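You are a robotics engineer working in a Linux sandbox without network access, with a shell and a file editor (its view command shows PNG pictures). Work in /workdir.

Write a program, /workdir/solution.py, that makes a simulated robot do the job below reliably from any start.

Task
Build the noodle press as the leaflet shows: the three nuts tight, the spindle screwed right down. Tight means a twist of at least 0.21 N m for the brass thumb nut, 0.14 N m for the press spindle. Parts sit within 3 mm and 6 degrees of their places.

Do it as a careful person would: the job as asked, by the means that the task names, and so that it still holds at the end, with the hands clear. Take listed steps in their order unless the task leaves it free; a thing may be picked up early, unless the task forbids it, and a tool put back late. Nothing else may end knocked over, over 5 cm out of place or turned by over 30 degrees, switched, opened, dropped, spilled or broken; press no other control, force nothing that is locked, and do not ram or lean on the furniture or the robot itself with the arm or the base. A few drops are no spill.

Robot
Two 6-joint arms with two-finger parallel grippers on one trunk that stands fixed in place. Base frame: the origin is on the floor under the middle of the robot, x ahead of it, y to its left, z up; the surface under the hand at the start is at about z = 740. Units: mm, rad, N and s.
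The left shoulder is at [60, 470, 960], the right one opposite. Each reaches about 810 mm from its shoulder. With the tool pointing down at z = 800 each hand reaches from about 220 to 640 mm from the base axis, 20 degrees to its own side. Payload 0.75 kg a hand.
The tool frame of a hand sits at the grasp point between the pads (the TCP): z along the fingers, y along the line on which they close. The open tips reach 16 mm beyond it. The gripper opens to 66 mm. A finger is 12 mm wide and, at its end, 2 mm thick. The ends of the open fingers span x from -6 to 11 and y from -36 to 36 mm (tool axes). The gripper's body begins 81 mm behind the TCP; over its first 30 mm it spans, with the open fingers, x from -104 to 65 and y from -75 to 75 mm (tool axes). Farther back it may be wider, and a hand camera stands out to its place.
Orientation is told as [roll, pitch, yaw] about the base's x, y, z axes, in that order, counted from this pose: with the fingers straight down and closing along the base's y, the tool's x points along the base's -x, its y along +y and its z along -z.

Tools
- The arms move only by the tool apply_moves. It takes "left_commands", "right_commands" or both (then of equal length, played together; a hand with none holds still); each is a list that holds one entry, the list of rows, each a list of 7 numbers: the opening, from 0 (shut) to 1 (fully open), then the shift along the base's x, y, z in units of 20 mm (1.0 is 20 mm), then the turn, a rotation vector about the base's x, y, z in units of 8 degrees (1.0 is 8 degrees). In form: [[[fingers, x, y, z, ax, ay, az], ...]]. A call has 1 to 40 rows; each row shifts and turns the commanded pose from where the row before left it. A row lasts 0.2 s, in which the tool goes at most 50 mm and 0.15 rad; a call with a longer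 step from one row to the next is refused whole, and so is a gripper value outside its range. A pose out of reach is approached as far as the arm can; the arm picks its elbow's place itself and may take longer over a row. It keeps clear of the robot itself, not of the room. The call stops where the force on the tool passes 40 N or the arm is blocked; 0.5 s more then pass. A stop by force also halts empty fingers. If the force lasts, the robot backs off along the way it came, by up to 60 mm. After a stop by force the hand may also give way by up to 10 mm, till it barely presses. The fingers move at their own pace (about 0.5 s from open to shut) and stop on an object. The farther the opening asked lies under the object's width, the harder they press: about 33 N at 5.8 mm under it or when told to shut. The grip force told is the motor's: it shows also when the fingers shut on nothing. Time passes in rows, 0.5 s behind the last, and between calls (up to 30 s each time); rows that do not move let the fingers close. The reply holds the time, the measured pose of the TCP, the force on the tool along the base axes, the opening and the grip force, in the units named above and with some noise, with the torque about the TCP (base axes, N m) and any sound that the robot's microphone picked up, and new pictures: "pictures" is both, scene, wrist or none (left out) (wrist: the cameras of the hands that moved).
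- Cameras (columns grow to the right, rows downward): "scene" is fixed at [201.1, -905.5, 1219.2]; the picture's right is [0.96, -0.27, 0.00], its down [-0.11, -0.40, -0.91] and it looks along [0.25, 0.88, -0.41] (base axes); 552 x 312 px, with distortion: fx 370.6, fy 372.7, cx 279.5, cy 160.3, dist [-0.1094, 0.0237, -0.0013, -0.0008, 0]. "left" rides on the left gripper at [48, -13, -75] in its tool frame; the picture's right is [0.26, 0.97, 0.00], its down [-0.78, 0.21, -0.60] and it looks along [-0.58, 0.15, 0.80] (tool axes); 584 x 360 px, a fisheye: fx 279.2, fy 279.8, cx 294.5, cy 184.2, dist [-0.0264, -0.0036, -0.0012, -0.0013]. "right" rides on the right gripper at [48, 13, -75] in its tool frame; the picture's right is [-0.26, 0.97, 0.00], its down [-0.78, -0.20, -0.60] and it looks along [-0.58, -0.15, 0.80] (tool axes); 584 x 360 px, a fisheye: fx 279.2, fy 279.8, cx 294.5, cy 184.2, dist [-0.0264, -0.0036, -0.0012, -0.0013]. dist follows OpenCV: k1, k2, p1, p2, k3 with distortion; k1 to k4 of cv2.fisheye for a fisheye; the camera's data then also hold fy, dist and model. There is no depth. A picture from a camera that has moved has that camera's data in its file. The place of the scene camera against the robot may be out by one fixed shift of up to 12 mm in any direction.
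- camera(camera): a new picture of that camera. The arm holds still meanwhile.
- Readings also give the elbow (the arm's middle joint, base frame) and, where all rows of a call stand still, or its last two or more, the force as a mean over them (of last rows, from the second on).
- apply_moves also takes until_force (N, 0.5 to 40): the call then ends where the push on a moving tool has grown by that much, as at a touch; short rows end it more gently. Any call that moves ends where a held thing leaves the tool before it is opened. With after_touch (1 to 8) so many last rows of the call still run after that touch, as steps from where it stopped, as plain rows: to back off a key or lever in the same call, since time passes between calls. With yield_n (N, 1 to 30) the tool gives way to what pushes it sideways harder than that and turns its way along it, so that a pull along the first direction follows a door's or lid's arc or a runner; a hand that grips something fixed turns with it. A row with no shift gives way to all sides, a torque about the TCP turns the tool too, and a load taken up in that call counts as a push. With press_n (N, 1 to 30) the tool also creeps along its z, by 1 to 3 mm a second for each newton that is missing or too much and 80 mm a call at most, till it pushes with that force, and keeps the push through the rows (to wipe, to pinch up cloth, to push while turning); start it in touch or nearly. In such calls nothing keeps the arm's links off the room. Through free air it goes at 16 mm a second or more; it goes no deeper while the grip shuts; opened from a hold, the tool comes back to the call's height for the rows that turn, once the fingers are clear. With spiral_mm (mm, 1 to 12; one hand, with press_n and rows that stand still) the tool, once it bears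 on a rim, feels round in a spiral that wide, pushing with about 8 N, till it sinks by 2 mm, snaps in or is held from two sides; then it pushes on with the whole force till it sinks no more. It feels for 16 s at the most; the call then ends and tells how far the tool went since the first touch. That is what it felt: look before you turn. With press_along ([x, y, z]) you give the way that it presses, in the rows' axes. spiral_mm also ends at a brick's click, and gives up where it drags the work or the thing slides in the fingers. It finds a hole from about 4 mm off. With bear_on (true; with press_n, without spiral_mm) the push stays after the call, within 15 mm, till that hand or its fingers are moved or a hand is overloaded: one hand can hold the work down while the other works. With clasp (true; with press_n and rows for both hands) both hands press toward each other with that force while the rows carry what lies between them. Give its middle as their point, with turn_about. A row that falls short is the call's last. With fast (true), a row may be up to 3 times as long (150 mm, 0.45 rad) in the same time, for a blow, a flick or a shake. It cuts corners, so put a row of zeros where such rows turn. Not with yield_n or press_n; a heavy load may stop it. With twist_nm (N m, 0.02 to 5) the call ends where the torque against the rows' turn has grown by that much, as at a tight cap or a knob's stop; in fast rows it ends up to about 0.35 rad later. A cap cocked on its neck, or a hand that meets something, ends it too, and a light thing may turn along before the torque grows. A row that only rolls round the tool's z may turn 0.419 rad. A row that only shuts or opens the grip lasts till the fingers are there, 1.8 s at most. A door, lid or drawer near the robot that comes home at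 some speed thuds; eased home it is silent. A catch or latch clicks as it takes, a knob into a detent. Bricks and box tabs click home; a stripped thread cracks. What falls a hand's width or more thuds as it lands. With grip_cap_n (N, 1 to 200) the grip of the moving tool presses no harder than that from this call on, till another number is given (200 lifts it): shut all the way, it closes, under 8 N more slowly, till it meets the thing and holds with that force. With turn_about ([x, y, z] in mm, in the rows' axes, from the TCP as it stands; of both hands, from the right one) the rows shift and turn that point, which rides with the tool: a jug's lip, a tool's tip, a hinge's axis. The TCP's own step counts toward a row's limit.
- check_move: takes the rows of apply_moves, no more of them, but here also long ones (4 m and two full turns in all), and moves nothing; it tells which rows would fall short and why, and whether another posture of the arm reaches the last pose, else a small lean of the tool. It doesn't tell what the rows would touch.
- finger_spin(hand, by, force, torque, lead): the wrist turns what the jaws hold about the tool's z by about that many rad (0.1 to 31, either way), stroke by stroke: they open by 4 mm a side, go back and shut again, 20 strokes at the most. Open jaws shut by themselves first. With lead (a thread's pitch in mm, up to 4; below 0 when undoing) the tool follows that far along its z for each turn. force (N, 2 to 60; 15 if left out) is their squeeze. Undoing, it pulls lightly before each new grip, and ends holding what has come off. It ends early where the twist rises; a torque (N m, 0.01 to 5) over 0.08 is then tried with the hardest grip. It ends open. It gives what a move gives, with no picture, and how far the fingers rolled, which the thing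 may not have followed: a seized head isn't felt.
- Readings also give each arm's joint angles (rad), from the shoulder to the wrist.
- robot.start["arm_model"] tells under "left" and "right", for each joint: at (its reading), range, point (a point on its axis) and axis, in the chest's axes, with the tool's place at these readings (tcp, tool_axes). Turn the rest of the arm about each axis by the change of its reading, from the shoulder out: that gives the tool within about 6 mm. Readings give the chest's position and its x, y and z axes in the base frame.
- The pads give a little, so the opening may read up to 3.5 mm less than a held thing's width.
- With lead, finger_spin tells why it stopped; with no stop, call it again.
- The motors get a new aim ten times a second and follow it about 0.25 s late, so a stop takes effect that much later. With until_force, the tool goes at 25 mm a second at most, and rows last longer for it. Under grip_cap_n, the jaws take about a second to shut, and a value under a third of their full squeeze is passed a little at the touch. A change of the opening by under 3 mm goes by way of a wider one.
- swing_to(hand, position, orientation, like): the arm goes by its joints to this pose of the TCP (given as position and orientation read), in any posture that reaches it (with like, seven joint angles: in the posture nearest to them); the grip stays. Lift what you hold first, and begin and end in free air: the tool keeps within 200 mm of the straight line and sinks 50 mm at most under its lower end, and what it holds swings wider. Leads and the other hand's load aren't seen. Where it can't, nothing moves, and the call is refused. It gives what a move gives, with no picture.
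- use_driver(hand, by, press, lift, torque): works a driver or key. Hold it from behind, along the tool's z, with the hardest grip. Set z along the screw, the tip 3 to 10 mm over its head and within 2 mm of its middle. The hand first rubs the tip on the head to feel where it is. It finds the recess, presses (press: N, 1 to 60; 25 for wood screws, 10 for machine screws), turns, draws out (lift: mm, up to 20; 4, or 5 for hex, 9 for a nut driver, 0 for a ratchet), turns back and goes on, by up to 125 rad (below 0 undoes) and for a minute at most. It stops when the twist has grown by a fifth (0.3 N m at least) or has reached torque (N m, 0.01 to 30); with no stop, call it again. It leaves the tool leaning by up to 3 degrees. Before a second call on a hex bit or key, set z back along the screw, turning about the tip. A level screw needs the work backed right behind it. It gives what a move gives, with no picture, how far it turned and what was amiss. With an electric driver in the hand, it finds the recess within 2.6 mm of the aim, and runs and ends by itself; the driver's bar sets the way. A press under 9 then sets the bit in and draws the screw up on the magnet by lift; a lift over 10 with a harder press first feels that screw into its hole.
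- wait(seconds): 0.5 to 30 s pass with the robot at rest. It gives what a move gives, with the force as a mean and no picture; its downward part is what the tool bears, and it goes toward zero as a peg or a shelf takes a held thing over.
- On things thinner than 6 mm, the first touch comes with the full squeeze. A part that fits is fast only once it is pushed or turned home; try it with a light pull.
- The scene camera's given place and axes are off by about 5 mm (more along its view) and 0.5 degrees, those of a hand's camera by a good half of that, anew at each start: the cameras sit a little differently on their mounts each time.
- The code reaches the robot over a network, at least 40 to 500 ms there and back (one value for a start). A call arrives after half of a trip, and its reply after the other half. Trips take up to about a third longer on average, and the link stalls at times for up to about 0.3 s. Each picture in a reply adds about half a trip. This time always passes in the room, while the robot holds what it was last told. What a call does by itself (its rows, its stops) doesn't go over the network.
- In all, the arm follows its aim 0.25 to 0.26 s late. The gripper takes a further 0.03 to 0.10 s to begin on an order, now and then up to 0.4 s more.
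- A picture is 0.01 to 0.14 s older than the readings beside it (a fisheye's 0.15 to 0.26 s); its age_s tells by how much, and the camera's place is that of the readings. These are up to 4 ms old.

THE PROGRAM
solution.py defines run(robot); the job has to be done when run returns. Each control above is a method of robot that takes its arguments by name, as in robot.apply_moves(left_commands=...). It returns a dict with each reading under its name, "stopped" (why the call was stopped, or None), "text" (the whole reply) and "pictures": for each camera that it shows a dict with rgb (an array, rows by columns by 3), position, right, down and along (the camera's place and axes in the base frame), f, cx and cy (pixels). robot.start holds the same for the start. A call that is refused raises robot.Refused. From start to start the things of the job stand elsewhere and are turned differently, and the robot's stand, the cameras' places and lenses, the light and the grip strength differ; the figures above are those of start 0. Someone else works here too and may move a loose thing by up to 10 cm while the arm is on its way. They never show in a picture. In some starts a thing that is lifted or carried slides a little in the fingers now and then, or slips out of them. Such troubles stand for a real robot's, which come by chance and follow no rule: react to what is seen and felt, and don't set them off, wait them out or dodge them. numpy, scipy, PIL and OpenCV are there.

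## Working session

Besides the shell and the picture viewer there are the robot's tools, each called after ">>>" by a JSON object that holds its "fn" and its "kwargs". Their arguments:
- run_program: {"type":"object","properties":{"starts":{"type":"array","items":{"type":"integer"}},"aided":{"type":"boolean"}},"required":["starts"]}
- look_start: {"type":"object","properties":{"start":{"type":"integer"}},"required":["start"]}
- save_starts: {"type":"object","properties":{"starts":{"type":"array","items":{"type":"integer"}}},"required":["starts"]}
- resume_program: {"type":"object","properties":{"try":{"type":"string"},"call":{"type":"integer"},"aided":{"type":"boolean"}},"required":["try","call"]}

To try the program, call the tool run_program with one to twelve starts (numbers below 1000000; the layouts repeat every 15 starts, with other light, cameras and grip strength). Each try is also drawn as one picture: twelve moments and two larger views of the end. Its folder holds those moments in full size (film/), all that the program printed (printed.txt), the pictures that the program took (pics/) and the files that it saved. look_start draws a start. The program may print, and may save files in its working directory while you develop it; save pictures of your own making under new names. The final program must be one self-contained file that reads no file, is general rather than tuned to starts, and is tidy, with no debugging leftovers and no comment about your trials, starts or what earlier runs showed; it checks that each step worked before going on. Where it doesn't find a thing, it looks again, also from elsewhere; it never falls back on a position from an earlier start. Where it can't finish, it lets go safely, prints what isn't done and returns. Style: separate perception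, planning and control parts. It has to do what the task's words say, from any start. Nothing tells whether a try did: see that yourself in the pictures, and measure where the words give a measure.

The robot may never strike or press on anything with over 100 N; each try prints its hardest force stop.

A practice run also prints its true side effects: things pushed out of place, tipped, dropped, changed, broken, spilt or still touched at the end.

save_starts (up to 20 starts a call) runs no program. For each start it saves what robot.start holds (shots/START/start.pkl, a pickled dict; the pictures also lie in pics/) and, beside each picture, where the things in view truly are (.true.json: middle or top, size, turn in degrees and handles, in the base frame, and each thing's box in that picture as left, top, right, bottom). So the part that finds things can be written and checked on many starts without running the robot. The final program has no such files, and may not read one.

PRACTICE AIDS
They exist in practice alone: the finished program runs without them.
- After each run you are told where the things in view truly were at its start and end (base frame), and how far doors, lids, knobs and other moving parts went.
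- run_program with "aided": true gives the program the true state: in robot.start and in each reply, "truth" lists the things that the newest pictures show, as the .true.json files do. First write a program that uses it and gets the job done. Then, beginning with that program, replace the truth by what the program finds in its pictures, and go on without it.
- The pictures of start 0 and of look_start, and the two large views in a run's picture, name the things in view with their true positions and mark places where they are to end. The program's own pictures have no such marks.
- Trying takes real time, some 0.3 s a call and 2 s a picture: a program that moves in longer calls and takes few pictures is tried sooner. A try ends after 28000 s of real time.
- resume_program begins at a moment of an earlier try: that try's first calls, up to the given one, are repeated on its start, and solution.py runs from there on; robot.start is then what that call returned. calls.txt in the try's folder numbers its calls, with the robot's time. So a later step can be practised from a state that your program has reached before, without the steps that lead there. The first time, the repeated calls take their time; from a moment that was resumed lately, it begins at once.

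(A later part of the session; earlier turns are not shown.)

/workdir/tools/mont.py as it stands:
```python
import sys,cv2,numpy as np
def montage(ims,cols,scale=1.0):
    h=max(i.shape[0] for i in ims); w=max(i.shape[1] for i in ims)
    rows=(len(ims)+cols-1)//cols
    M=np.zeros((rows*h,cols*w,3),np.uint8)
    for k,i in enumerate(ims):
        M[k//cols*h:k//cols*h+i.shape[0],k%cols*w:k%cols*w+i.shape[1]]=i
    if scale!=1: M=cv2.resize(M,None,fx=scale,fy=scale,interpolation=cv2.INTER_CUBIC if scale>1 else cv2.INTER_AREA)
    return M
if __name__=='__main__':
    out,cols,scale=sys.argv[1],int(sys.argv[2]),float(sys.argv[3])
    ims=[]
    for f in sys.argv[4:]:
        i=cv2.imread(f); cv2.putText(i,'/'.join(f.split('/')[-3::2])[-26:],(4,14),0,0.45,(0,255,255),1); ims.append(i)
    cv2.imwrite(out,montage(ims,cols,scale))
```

View /workdir/view/a.png

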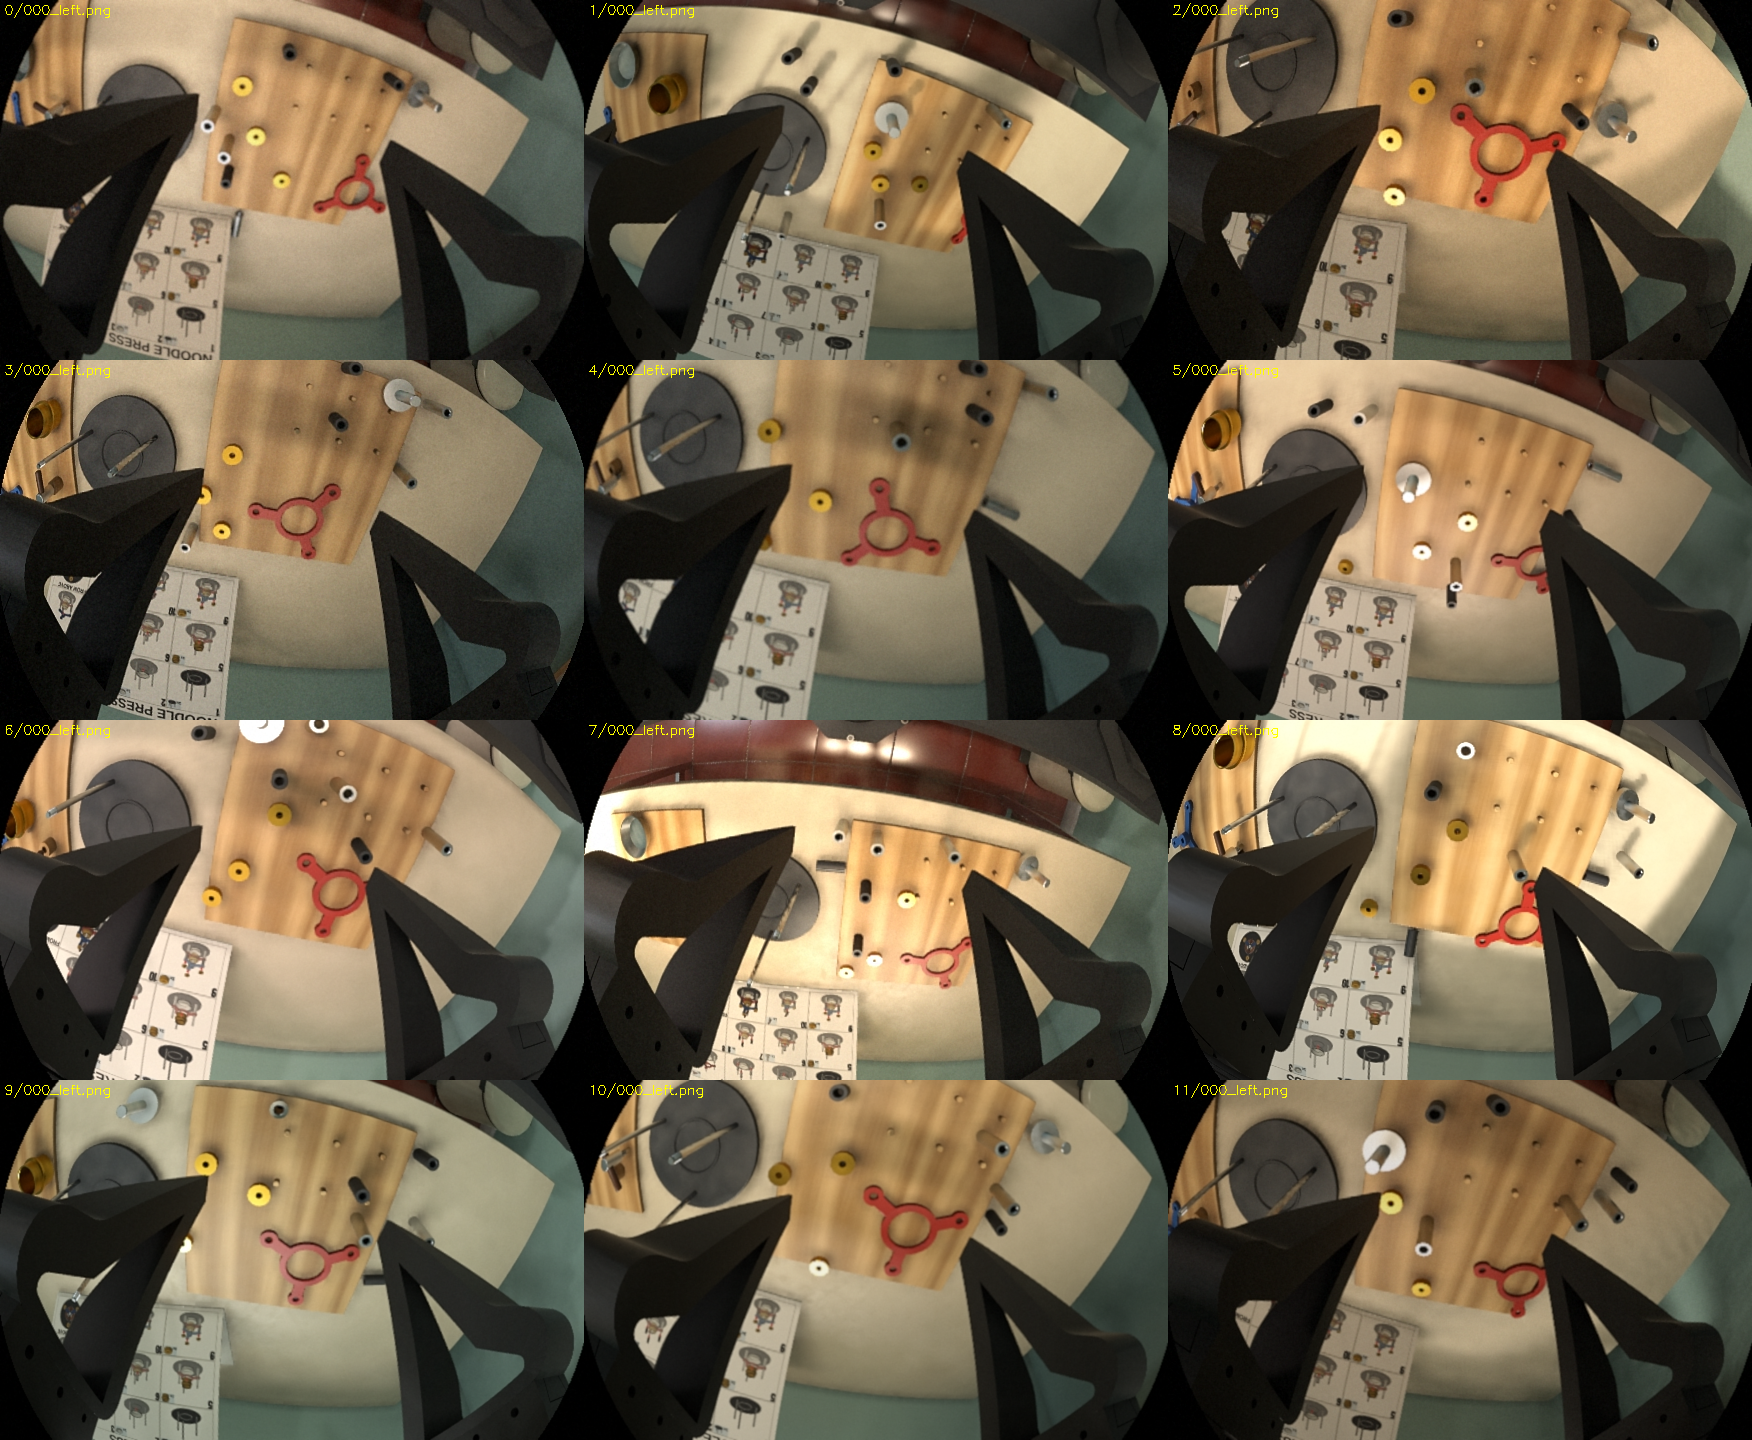

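```bash
cd /workdir; python3 tools/mont.py view/a.png 3 1 $(for s in 0 1 2 3 4 5 6 7 8 9 10 11; do echo shots/$s/pics/000_right.png; done);  python3 tools/mont.py view/b.png 3 1 $(for s in 0 2 3 4 5 7 10 13 14; do echo shots/$s/pics/000_scene.png; done)
```

```text
(no output)
```

View /workdir/view/a.png

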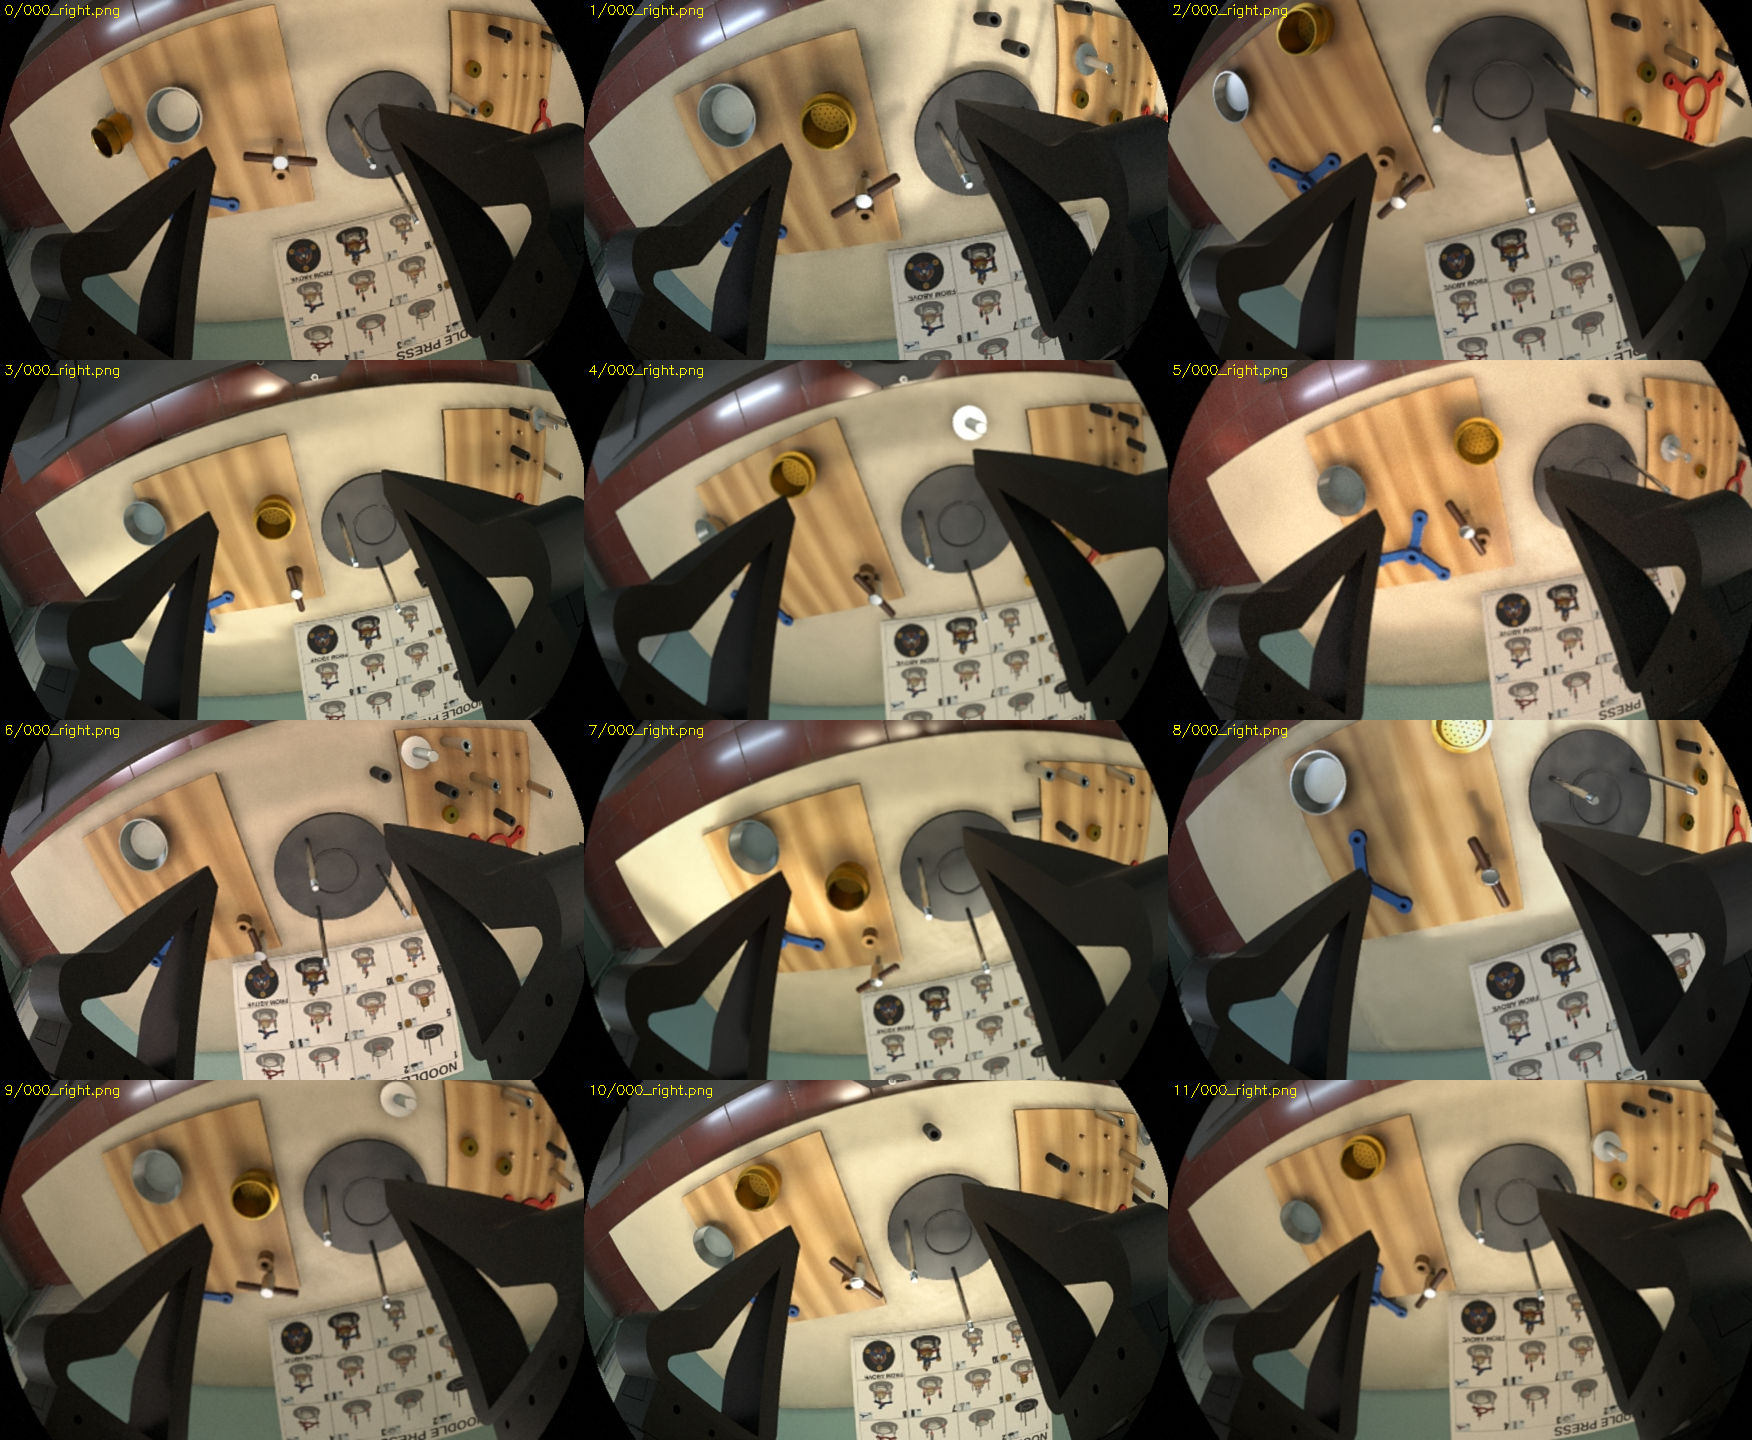

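View /workdir/view/b.png

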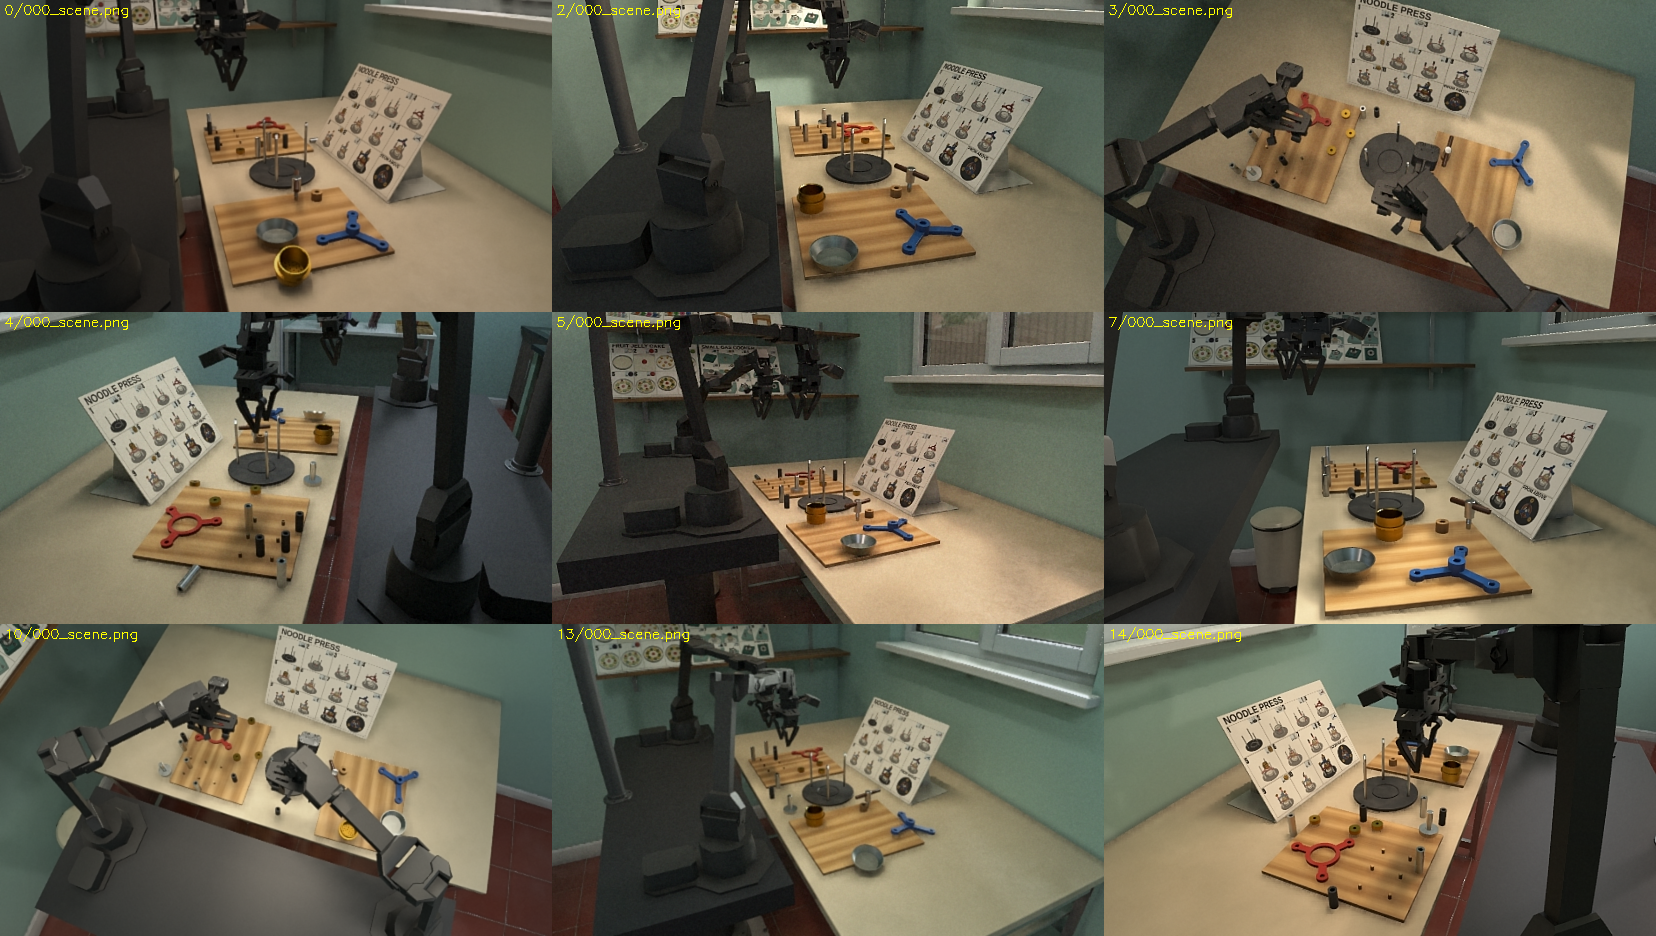

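```bash
cd /workdir; cat > tools/base.py <<'E'
import numpy as np, cv2, pickle, time
from scipy.spatial.transform import Rotation as Rot
R0=np.diag([-1.,1,-1])
def rpy2R(o): return Rot.from_euler('xyz',o).as_matrix()@R0
def R2rpy(R): return Rot.from_matrix(R@R0).as_euler('xyz')
class X:
    def __init__(s,robot):
        s.r=robot; s.last=robot.start; s.log=[('start',robot.start)]
        s.grip={'left':1.,'right':1.}
    def pose(s,h):
        return np.array(s.last[h+'_position'],float), rpy2R(s.last[h+'_orientation'])
    def call(s,name,**k):
        t=time.time()
        r=getattr(s.r,name)(**k)
        s.log.append((name,k,r))
        if 'left_position' in r or 'right_position' in r: s.last={**s.last,**r}
        return r
    def rel(s,h,d,rv=(0,0,0),n=None,hold=0,grip=None,step=40,**k):
        d=np.array(d,float); rv=np.array(rv,float)
        if grip is not None: s.grip[h]=grip
        if n is None: n=int(max(1,np.ceil(np.linalg.norm(d)/step),np.ceil(np.linalg.norm(rv)/0.12)))
        rows=[[s.grip[h],*(d/n/20),*(np.degrees(rv)/n/8)]]*n+[[s.grip[h],0,0,0,0,0,0]]*hold
        return s.call('apply_moves',**{h+'_commands':[[[float(v) for v in r] for r in rows]]},**k)
    def go(s,h,p,R,**k):
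        p0,Ra=s.pose(h)
        return s.rel(h,np.array(p)-p0,Rot.from_matrix(R@Ra.T).as_rotvec(),**k)
    def show(s,h,tag=''):
        l=s.last
        print(tag,h,l['time_s'],l[h+'_position'],np.round(np.degrees(l[h+'_orientation']),2),'F',l[h+'_contact_force'],'T',l[h+'_wrist_torque'],'w',l[h+'_gripper_width'],l[h+'_grasp_force'],l.get('stopped'))
    def pic(s,h): return s.call('camera',camera=h)
    def save(s,f='log.pkl'): pickle.dump(s.log,open(f,'wb'))
E
cat > /tmp/e1.py <<'E'
def run(robot):
    x=X(robot)
    print([k for k in dir(robot) if not k.startswith('_')])
    h='right'
    r=x.rel(h,[0,0,0],hold=1); print(r['text']); print(r.keys())
    r=x.rel(h,[20,0,0],hold=0); x.show(h,'+20x')
    r=x.rel(h,[0,0,0],hold=3); x.show(h,'hold')
    r=x.rel(h,[0,0,0],hold=3); x.show(h,'hold')
    x.go('left',[330,330,1050],rpy2R([0,0,0]),hold=2); x.show('left')
    for p,pitch in [([520,-60,1020],-0.35),([600,-70,990],-0.4),([600,20,990],-0.4),([590,-70,960],-0.2),([590,20,960],-0.2)]:
        r=x.go(h,p,rpy2R([0,pitch,0.25]),hold=2); x.show(h,str(p))
        r=x.pic(h); print(r['text']); print(r.keys())
    x.save()
E
cat tools/base.py /tmp/e1.py > solution.py
```

```text
(no output)
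```

>>> {"fn": "run_program", "kwargs": {"starts": [0], "aided": true}}

```text
start 0: the program ran to its end; ended at 12 s after 15 calls; force stops 0; side effects: none; picture: runs/003_start0/film.png
truly, at the start (base frame, mm): iron press foot middle [475.0, 5.0, 814.0], turned -89.0 degrees; catch dish middle [375.0, -298.0, 761.0], turned 93.0 degrees; long steel sleeve middle [434.0, 130.0, 780.0], turned -10.0 degrees; short black sleeve middle [311.0, 367.0, 772.0], turned -113.0 degrees; long steel sleeve middle [478.0, 160.0, 780.0], turned 1.0 degrees; short black sleeve middle [318.0, 212.0, 772.0], turned -77.0 degrees; long steel sleeve middle [665.0, 204.0, 749.0], turned 90.0 degrees; short black sleeve middle [535.0, 169.0, 772.0], turned -28.0 degrees; red cup holder middle [542.0, 387.0, 754.0], turned -138.0 degrees; brass noodle cup middle [370.0, -415.0, 773.0], turned 146.0 degrees; piston middle [317.0, 432.0, 776.0], turned -110.0 degrees; blue bridge middle [540.0, -346.0, 762.0], turned -147.0 degrees; brass thumb nut middle [529.0, 260.0, 757.0], turned 90.0 degrees; brass thumb nut middle [458.0, 200.0, 757.0], turned 76.0 degrees; brass thumb nut middle [384.0, 163.0, 757.0], turned 104.0 degrees; press spindle middle [462.0, -161.0, 782.0], turned 161.0 degrees
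truly, at the end (base frame, mm): iron press foot middle [475.0, 5.0, 814.0], turned -89.0 degrees; catch dish middle [375.0, -298.0, 761.0], turned 93.0 degrees; long steel sleeve middle [434.0, 130.0, 780.0], turned -10.0 degrees; short black sleeve middle [311.0, 367.0, 772.0], turned -113.0 degrees; long steel sleeve middle [478.0, 160.0, 780.0], turned 1.0 degrees; short black sleeve middle [318.0, 212.0, 772.0], turned -77.0 degrees; long steel sleeve middle [665.0, 204.0, 749.0], turned 90.0 degrees; short black sleeve middle [535.0, 169.0, 772.0], turned -28.0 degrees; red cup holder middle [542.0, 387.0, 754.0], turned -138.0 degrees; brass noodle cup middle [370.0, -415.0, 773.0], turned 146.0 degrees; piston middle [317.0, 432.0, 776.0], turned -110.0 degrees; blue bridge middle [540.0, -346.0, 762.0], turned -147.0 degrees; brass thumb nut middle [529.0, 260.0, 757.0], turned 90.0 degrees; brass thumb nut middle [458.0, 200.0, 757.0], turned 76.0 degrees; brass thumb nut middle [384.0, 163.0, 757.0], turned 104.0 degrees; press spindle middle [462.0, -161.0, 782.0], turned 161.0 degrees
8.0, 414.0, 1257.0]
right_position: [325.4, -136.7, 1048.7]
right_orientation: [-0.015, 0.016, 0.007]
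right_contact_force: [-0.2, 1.3, 0.5]
right_mean force: [-0.56, -0.43, -0.36]
right_wrist_torque: [-0.09, 0.0, -0.03]
right_gripper_width: 66.1
right_grasp_force: 0.1
right_joint angles: [0.897, 0.246, 0.0, 1.285, 0.002, 1.634, 0.89]
right_elbow: [141.9, -368.0, 1236.0]
right joints allow a turn about the tool's z of: [2.094, -3.84]
chest position: [-0.1, 0.2, 959.9]
chest axes: [[1.0, 0.0, 0.0], [0.0, 1.0, 0.0], [0.0, 0.0, 1.0]]
dict_keys(['stopped', 'text', 'time_s', 'left_position', 'left_orientation', 'left_contact_force', 'left_mean force', 'left_wrist_torque', 'left_gripper_width', 'left_grasp_force', 'left_joint angles', 'left_elbow', 'right_position', 'right_orientation', 'right_contact_force', 'right_mean force', 'right_wrist_torque', 'right_gripper_width', 'right_grasp_force', 'right_joint angles', 'right_elbow', "right joints allow a turn about the tool's z of", 'chest position', 'chest axes', 'truth', 'pictures'])
+20x right 1.8 [343.4, -137.7, 1049.0] [-0.8   0.8   0.29] F [-2.9, -3.5, -1.3] T [0.04, -0.03, -0.06] w 66.1 0.0 None
hold right 3.2 [343.7, -137.5, 1049.0] [-0.8   0.8   0.29] F [-3.4, -3.5, -2.2] T [0.05, -0.03, -0.05] w 66.1 0.0 None
hold right 4.6 [343.8, -137.4, 1049.1] [-0.69  0.8   0.29] F [-3.2, -3.4, -1.7] T [-0.01, -0.05, -0.09] w 66.1 0.1 None
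 left 6.4 [329.6, 328.8, 1051.1] [-0.11  0.52 -0.06] F [3.2, -2.9, 1.9] T [0.07, 0.06, 0.04] w 66.1 0.1 None
[520, -60, 1020] right 8.2 [509.0, -60.8, 1011.9] [ -0.17 -17.7   13.98] F [-1.8, -1.2, 0.0] T [0.04, 0.08, -0.06] w 66.1 0.0 None
taken
dict_keys(['stopped', 'text', 'taken', 'truth', 'pictures'])
[600, -70, 990] right 9.1 [515.6, -61.8, 1022.4] [  0.97 -19.71  13.52] F [-0.5, -0.5, -0.1] T [0.07, -0.03, -0.05] w 66.1 0.1 None
taken
dict_keys(['stopped', 'text', 'taken', 'truth', 'pictures'])
[600, 20, 990] right 10.1 [514.8, -62.3, 1011.9] [  0.29 -18.51  13.81] F [-2.9, -1.6, -0.8] T [0.01, -0.03, -0.07] w 66.1 0.0 None
taken
dict_keys(['stopped', 'text', 'taken', 'truth', 'pictures'])
[590, -70, 960] right 11.0 [516.8, -61.3, 1011.0] [  0.4  -18.79  13.87] F [-0.3, 0.7, 0.5] T [-0.04, -0.01, -0.06] w 66.1 0.1 None
taken
dict_keys(['stopped', 'text', 'taken', 'truth', 'pictures'])
[590, 20, 960] right 11.9 [517.2, -61.0, 995.3] [ -0.57 -17.42  14.61] F [2.0, 1.9, -1.7] T [-0.03, -0.01, 0.05] w 66.1 0.1 None
taken
dict_keys(['stopped', 'text', 'taken', 'truth', 'pictures'])
```

```bash
cd /workdir; ls -la runs/003_start0 runs/003_start0/pics runs/003_start0/film; cat runs/003_start0/calls.txt | cut -c1-200; head -5 runs/003_start0/printed.txt; python3 -c "
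import cv2,glob
f=sorted(glob.glob('runs/003_start0/pics/*right.png'))[-1]
i=cv2.imread(f); i=cv2.rotate(i,cv2.ROTATE_180); cv2.imwrite('view/a.png',cv2.resize(i,None,fx=2.5,fy=2.5,interpolation=cv2.INTER_CUBIC))"
```

```text
runs/003_start0:
total 5912
drwxr-xr-x 4 agent agent    4096 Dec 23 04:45 .
drwxr-xr-x 4 agent agent    4096 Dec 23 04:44 ..
-rw-r--r-- 1 agent agent     287 Jan  1  1970 calls.txt
drwxr-xr-x 2 agent agent    4096 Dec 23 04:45 film
-rw-r--r-- 1 agent agent 1018926 Jan  1  1970 film.png
-rw-r--r-- 1 agent agent 5001379 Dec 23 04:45 log.pkl
drwxr-xr-x 2 agent agent    4096 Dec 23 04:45 pics
-rw-r--r-- 1 agent agent    2850 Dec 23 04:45 printed.txt
-rw-r--r-- 1 agent agent    2282 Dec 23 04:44 solution.py

runs/003_start0/film:
total 2472
drwxr-xr-x 2 agent agent   4096 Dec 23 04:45 .
drwxr-xr-x 4 agent agent   4096 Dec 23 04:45 ..
-rw-r--r-- 1 agent agent 213970 Jan  1  1970 00_0s.png
-rw-r--r-- 1 agent agent 213970 Jan  1  1970 01_0s.png
-rw-r--r-- 1 agent agent 199931 Jan  1  1970 02_6s.png
-rw-r--r-- 1 agent agent 199931 Jan  1  1970 03_6s.png
-rw-r--r-- 1 agent agent 199931 Jan  1  1970 04_6s.png
-rw-r--r-- 1 agent agent 199931 Jan  1  1970 05_6s.png
-rw-r--r-- 1 agent agent 207120 Jan  1  1970 06_12s.png
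-rw-r--r-- 1 agent agent 207120 Jan  1  1970 07_12s.png
-rw-r--r-- 1 agent agent 207120 Jan  1  1970 08_12s.png
-rw-r--r-- 1 agent agent 207120 Jan  1  1970 09_12s.png
-rw-r--r-- 1 agent agent 221191 Jan  1  1970 10_12s.png
-rw-r--r-- 1 agent agent 221191 Jan  1  1970 11_12s.png

runs/003_start0/pics:
total 2332
drwxr-xr-x 2 agent agent   4096 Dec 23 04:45 .
drwxr-xr-x 4 agent agent   4096 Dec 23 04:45 ..
-rw-r--r-- 1 agent agent    273 Jan  1  1970 000_left.json
-rw-r--r-- 1 agent agent 324481 Jan  1  1970 000_left.png
-rw-r--r-- 1 agent agent    276 Jan  1  1970 000_right.json
-rw-r--r-- 1 agent agent 301697 Jan  1  1970 000_right.png
-rw-r--r-- 1 agent agent    275 Jan  1  1970 000_scene.json
-rw-r--r-- 1 agent agent 207688 Jan  1  1970 000_scene.png
-rw-r--r-- 1 agent agent    275 Jan  1  1970 008_right.json
-rw-r--r-- 1 agent agent 300064 Jan  1  1970 008_right.png
-rw-r--r-- 1 agent agent    274 Jan  1  1970 010_right.json
-rw-r--r-- 1 agent agent 299453 Jan  1  1970 010_right.png
-rw-r--r-- 1 agent agent    274 Jan  1  1970 012_right.json
-rw-r--r-- 1 agent agent 300665 Jan  1  1970 012_right.png
-rw-r--r-- 1 agent agent    273 Jan  1  1970 014_right.json
-rw-r--r-- 1 agent agent 298514 Jan  1  1970 014_right.png
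-rw-r--r-- 1 agent agent    276 Jan  1  1970 017_right.json
-rw-r--r-- 1 agent agent 297343 Jan  1  1970 017_right.png
1 1.0 s apply_moves
2 1.8 s apply_moves
3 3.2 s apply_moves
4 4.6 s apply_moves
5 6.4 s apply_moves
6 8.2 s apply_moves
7 8.3 s camera
8 9.1 s apply_moves
9 9.2 s camera
10 10.1 s apply_moves
11 10.2 s camera
12 11.0 s apply_moves
13 11.1 s camera
14 11.9 s apply_moves
15 12.0 s camera
['Refused', 'start']
time_s: 1.0
left_position: [299.7, 189.2, 1078.5]
left_orientation: [0.016, 0.012, -0.002]
left_contact_force: [0.9, 0.2, 0.6]
```

View /workdir/view/a.png

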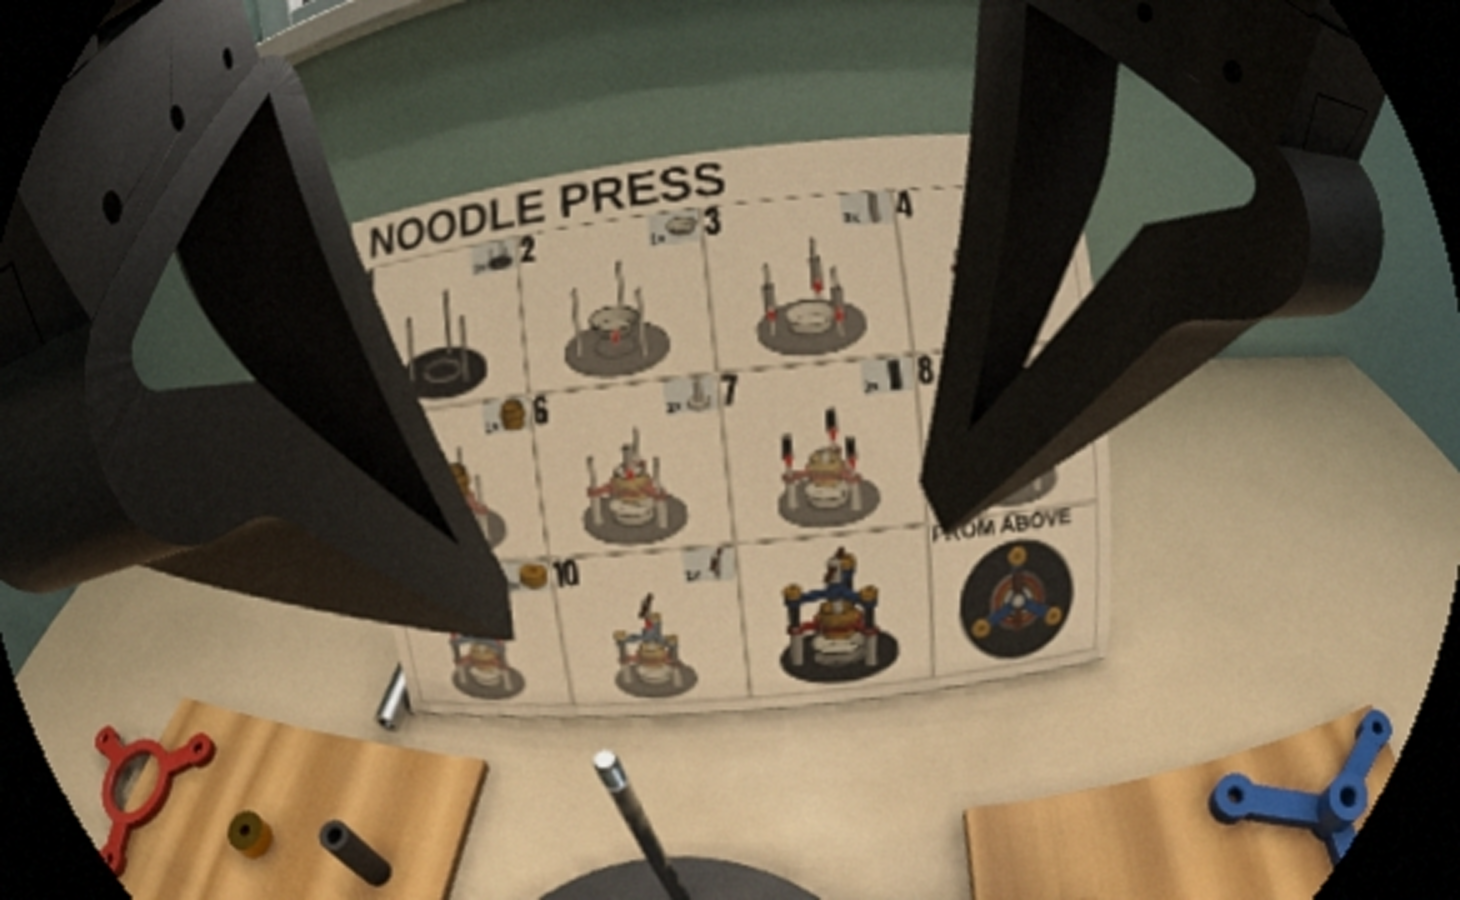

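View /workdir/runs/003_start0/film.png

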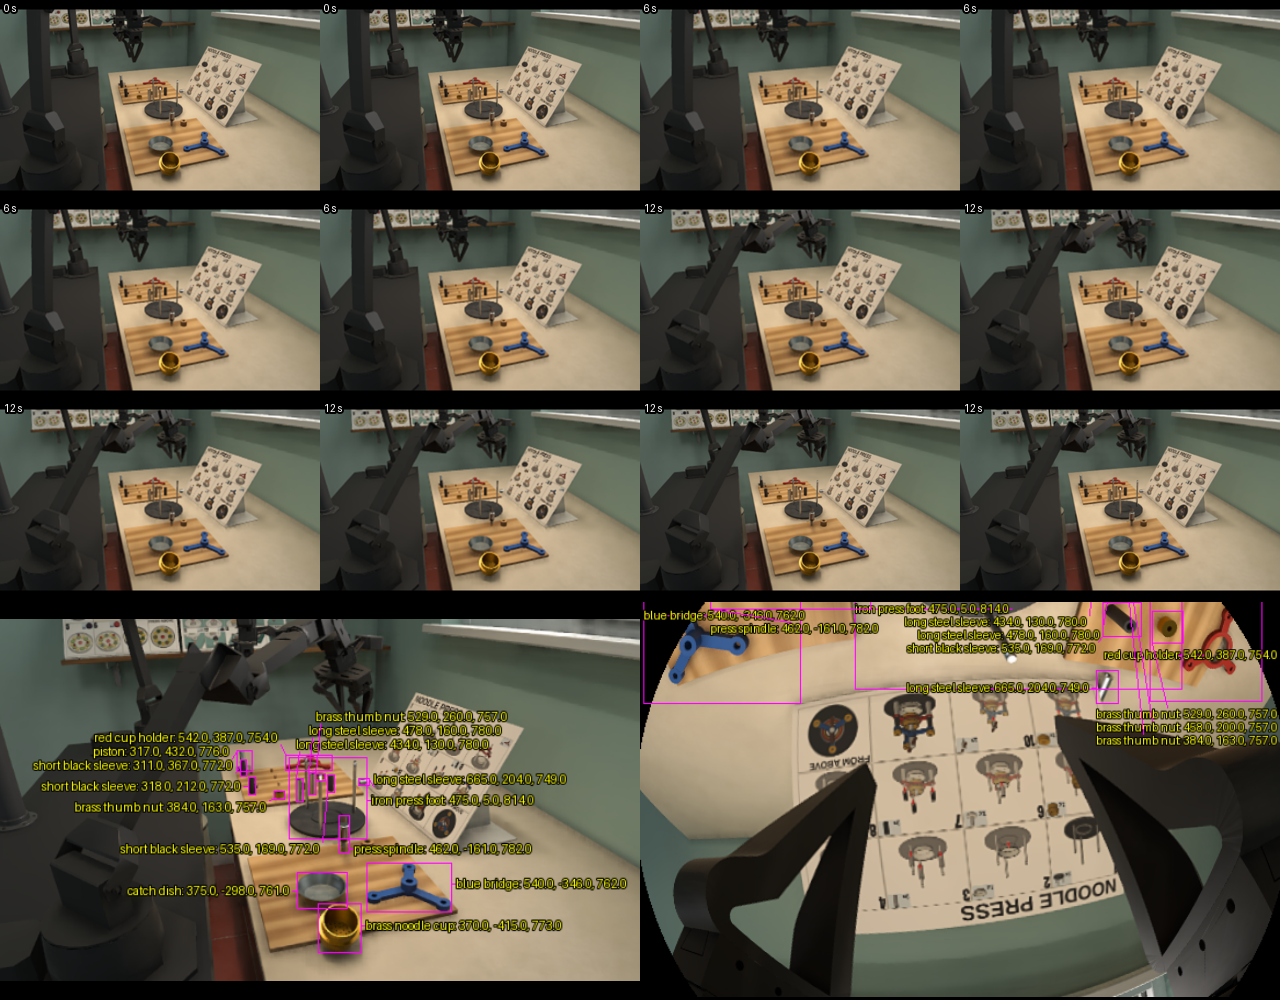

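```bash
cd /workdir; cat >> tools/base.py <<'E'

SH={'left':np.array([60.,470,960]),'right':np.array([60.,-470,960])}
L1=np.hypot(300,60); A1=np.arctan2(60,300); L2=300.; L3=199.7
LIM=np.array([[-3.054,3.054],[-1.815,1.2217],[0.035,3.106],[-3.054,3.054],[-1.8326,2.199],[-3.054,3.054]])
def Rz(a): c,s=np.cos(a),np.sin(a); return np.array([[c,-s,0],[s,c,0],[0,0,1]])
def Ry(a): c,s=np.cos(a),np.sin(a); return np.array([[c,0,s],[0,1,0],[-s,0,c]])
def Rx(a): c,s=np.cos(a),np.sin(a); return np.array([[1,0,0],[0,c,-s],[0,s,c]])
def fk(h,q):
    s=1 if h=='right' else -1
    A=Rz(s*q[0]); p=SH[h]+A@Ry(q[1]+A1)@[0,0,L1]
    B=A@Ry(q[1]+q[2]); p=p+B@[0,0,L2]
    C=B@Rz(s*q[3])@Ry(q[4])@Rz(s*q[5])
    return p+C@[0,0,L3],C
def ik(h,p,R):
    s=1 if h=='right' else -1
    w=np.array(p)-R[:,2]*L3-SH[h]; d=np.linalg.norm(w)
    q0=np.arctan2(w[1],w[0]); el=np.arctan2(np.hypot(w[0],w[1]),w[2])
    if d>L1+L2-0.01: return None
    a=np.arccos((L1**2+d*d-L2**2)/(2*L1*d)); b=np.arccos((L2**2+d*d-L1**2)/(2*L2*d))
    q1=el-a-A1; q2=el+b-q1
    M=(Rz(q0)@Ry(q1+q2)).T@R
    q4=np.arccos(np.clip(M[2,2],-1,1)); q3=np.arctan2(M[1,2],M[0,2]); q5=np.arctan2(M[2,1],-M[2,0])
    return np.array([s*q0,q1,q2,s*q3,q4,s*q5])
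def radial(h,p,lean,roll=0):
    "tool leaning outward from the shoulder by lean, rolled about own z"
    az=np.arctan2(p[1]-SH[h][1],p[0]-SH[h][0])
    return Rz(az)@Ry(np.pi-lean)@Rz(roll)
def q6(r,h):
    q=r[h+'_joint angles']; return np.array(q[:2]+q[3:])
E
cat > /tmp/t.py <<'E'
exec(open('tools/base.py').read())
L=pickle.load(open('runs/003_start0/log.pkl','rb'))
for e in L:
    r=e[-1]
    if 'left_position' not in r: continue
    for h in ['left','right']:
        q=q6(r,h); p,R=fk(h,q); Rm=rpy2R(r[h+'_orientation'])
        print(h,np.round(p-r[h+'_position'],1),np.round(np.degrees(Rot.from_matrix(R@Rm.T).as_rotvec()),2),q, np.round(ik(h,p,R)-q,4), round(np.linalg.norm(p-R[:,2]*L3-SH[h]),1))
print(L[-1][-1]['truth'][0] if isinstance(L[-1][-1]['truth'],list) else L[-1][-1]['truth'].keys())
print(L[8][-1]['text'][:400]); print(L[6][-1]['text'][:600])
E
python3 /tmp/t.py
```

```text
left [ 0.5 -0.4  0.1] [-0.03  0.07  0.01] [0.864 0.049 1.45  0.    1.663 0.862] [ 0. -0. -0. -0.  0.  0.] 490.9
right [ 0.2  0.  -0.1] [-0.08  0.06  0.  ] [0.897 0.246 1.285 0.002 1.632 0.89 ] [ 0.  0. -0. -0.  0. -0.] 518.5
left [ 0.4 -0.4  0.1] [-0.03  0.07  0.01] [0.864 0.049 1.45  0.    1.663 0.862] [ 0. -0. -0. -0.  0.  0.] 490.9
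right [ 0.3  0.1 -0.1] [-0.11  0.02 -0.  ] [0.897 0.246 1.285 0.002 1.634 0.89 ] [ 0.  0. -0. -0.  0.  0.] 518.5
left [ 0.4 -0.4  0.1] [-0.03  0.07  0.01] [0.864 0.049 1.45  0.    1.663 0.862] [ 0. -0. -0. -0.  0.  0.] 490.9
right [-0.   0.5 -0.2] [0.03 0.09 0.01] [0.864 0.284 1.229 0.003 1.649 0.859] [ 0. -0.  0.  0. -0.  0.] 527.1
left [ 0.4 -0.4  0.1] [-0.03  0.07  0.01] [0.864 0.049 1.45  0.    1.663 0.862] [ 0. -0. -0. -0.  0.  0.] 490.9
right [ 0.6 -0.   0.4] [0.12 0.02 0.01] [0.862 0.284 1.227 0.003 1.649 0.857] [ 0. -0. -0.  0.  0. -0.] 527.4
left [ 0.4 -0.4  0.2] [-0.03  0.07  0.01] [0.864 0.049 1.45  0.    1.663 0.862] [ 0. -0. -0. -0.  0.  0.] 490.9
right [ 0.6  0.  -0.5] [-0.08  0.09  0.01] [0.862 0.286 1.227 0.003 1.649 0.857] [ 0. -0.  0.  0. -0.  0.] 527.4
left [ 0.3 -0.2  0.3] [-0.05  0.05 -0.04] [ 0.478 -0.176  1.796  0.007  1.529  0.476] [ 0. -0. -0.  0.  0.  0.] 422.5
right [ 0.7  0.3 -0.4] [0.   0.02 0.01] [0.862 0.286 1.225 0.003 1.649 0.857] [ 0. -0.  0.  0. -0.  0.] 527.7
left [ 0.  -0.1 -0.1] [ 0.01  0.09 -0.04] [ 0.478 -0.176  1.798  0.007  1.529  0.476] [ 0.  0.  0.  0. -0.  0.] 422.1
right [0.4 0.1 0.2] [-0.01 -0.11  0.06] [ 0.792  0.937  0.248 -0.164  1.689  0.506] [ 0. -0.  0.  0. -0.  0.] 605.7
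left [ 0.1 -0.1 -0.1] [ 0.01  0.09 -0.04] [ 0.478 -0.176  1.798  0.007  1.529  0.476] [ 0.  0.  0.  0. -0.  0.] 422.1
right [-0.3  0.6 -0.2] [-0.01  0.03  0.11] [ 0.784  0.935  0.223 -0.162  1.677  0.501] [ 0. -0.  0.  0. -0.  0.] 605.9
left [ 0.2 -0.2  0. ] [ 0.01  0.09 -0.04] [ 0.478 -0.176  1.798  0.007  1.529  0.476] [ 0.  0.  0.  0. -0.  0.] 422.1
right [-0.2  0.6 -0.6] [-0.11  0.1   0.08] [ 0.784  0.942  0.243 -0.161  1.676  0.501] [ 0.  0. -0. -0.  0. -0.] 605.8
left [ 0.2 -0.3  0. ] [ 0.01  0.09 -0.04] [ 0.478 -0.176  1.798  0.007  1.529  0.476] [ 0.  0.  0.  0. -0.  0.] 422.1
right [-0.1  0.1 -0.8] [-0.11  0.1   0.1 ] [ 0.782  0.958  0.216 -0.161  1.681  0.496] [ 0.  0. -0. -0.  0. -0.] 605.9
left [ 0.1 -0.2 -0.2] [ 0.03  0.14 -0.04] [ 0.478 -0.176  1.799  0.007  1.529  0.476] [-0.  0. -0.  0.  0.  0.] 421.8
right [ 0.   0.3 -0.2] [-0.05  0.02  0.06] [ 0.782  0.979  0.223 -0.161  1.679  0.489] [ 0. -0.  0.  0. -0.  0.] 605.9
{'name': 'iron press foot', 'centre': [475.0, 5.0, 814.0], 'size': [190.0, 190.0, 149.0], 'yaw': -89.0, 'tilt': 0, 'foot_top_z': [740.0, 889.0]}
time_s: 9.1
left_position: [329.4, 328.9, 1050.9]
left_orientation: [-0.002, 0.01, -0.001]
left_contact_force: [3.1, -2.5, 1.6]
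left_wrist_torque: [0.06, 0.0, 0.06]
left_gripper_width: 66.1
left_grasp_force: 0.1
left_joint angles: [0.478, -0.176, 0.0, 1.798, 0.007, 1.529, 0.476]
left_elbow: [65.0, 467.2, 1266.0]
right_position: [515.6, -61.8, 1022.4]
right_orientation: [0.017, -0.344, 0.236]
right
time_s: 8.2
left_position: [329.5, 328.9, 1050.9]
left_orientation: [-0.002, 0.01, -0.001]
left_contact_force: [3.2, -2.1, 1.2]
left_wrist_torque: [0.05, 0.04, 0.04]
left_gripper_width: 66.1
left_grasp_force: 0.1
left_joint angles: [0.478, -0.176, 0.0, 1.798, 0.007, 1.529, 0.476]
left_elbow: [65.0, 467.2, 1266.0]
right_position: [509.0, -60.8, 1011.9]
right_orientation: [-0.003, -0.309, 0.244]
right_contact_force: [-1.8, -1.2, 0.0]
right_wrist_torque: [0.04, 0.08, -0.06]
right_gripper_width: 66.1
right_grasp_force: 0.0
right_joint angles: [0.792, 0.937, 0.0, 0.248, -0.164, 1.689, 0.506]
right_
```

```bash
cd /workdir; cat > /tmp/e2.py <<'E'
def run(robot):
    x=X(robot)
    T={}
    for t in robot.start['truth']: T.setdefault(t['name'],[]).append(t)
    h='right'
    for i in range(8):
        x.rel(h,[0.5,0,0],hold=1); x.show(h,'+.5x')
    for i in range(8):
        x.rel(h,[-0.5,0,0],hold=1); x.show(h,'-.5x')
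    for i in range(6):
        x.rel(h,[0,0,-1],hold=1); x.show(h,'-1z')
    for i in range(6):
        x.rel(h,[0,0,1],hold=1); x.show(h,'+1z')
    x.go('left',[330,330,1050],rpy2R([0,0,0]),hold=2); x.show('left')
    def view(h,p,R):
        print(np.round(ik(h,p,R),2) if ik(h,p,R) is not None else None)
        x.go(h,p,R,hold=2); x.show(h,str(p)); x.pic(h)
    view(h,[560,-70,1000],rpy2R([0,-0.7,0.5]))
    view(h,[650,-70,960],rpy2R([0,-0.95,0.45]))
    view(h,[560,-170,980],rpy2R([0,-0.5,0.5]))
    view(h,[480,-200,950],rpy2R([0,0,0.5]))
    view(h,[480,-200,880],rpy2R([0,0,0.9]))
    view(h,[420,-180,830],rpy2R([0,-0.4,0.4]))
    view(h,[420,-250,900],rpy2R([0,0,0.]))
    view(h,[510,-346,840],rpy2R([0,0,0.]))
    view(h,[450,-346,810],rpy2R([0,-0.5,0.]))
    view(h,[375,-298,840],rpy2R([0,0,0.]))
    view(h,[370,-415,860],rpy2R([0,0,0.]))
    view(h,[310,-415,840],rpy2R([0,-0.3,0.]))
    view(h,[330,-200,960],rpy2R([0,0,0.6]))
    view(h,[390,-80,930],rpy2R([0,0,0.8]))
    view(h,[440,-40,930],rpy2R([0,-0.3,0.8]))
    view(h,[330,-200,1000],rpy2R([0,0,0.6]))
    h='left'
    view(h,[520,387,850],rpy2R([0,0,0]))
    view(h,[460,387,810],rpy2R([0,-0.5,0]))
    view(h,[510,260,800],rpy2R([0,0,0]))
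    view(h,[450,260,900],rpy2R([0,0,0]))
    view(h,[420,150,850],rpy2R([0,0,-0.5]))
    view(h,[300,420,870],rpy2R([0,0,0]))
    view(h,[280,420,840],rpy2R([0,-0.3,0]))
    view(h,[400,400,950],rpy2R([0,0,0]))
    view(h,[620,220,860],rpy2R([0,-0.4,-0.4]))
    x.save()
E
cat tools/base.py /tmp/e2.py > solution.py
```

```text
(no output)
```

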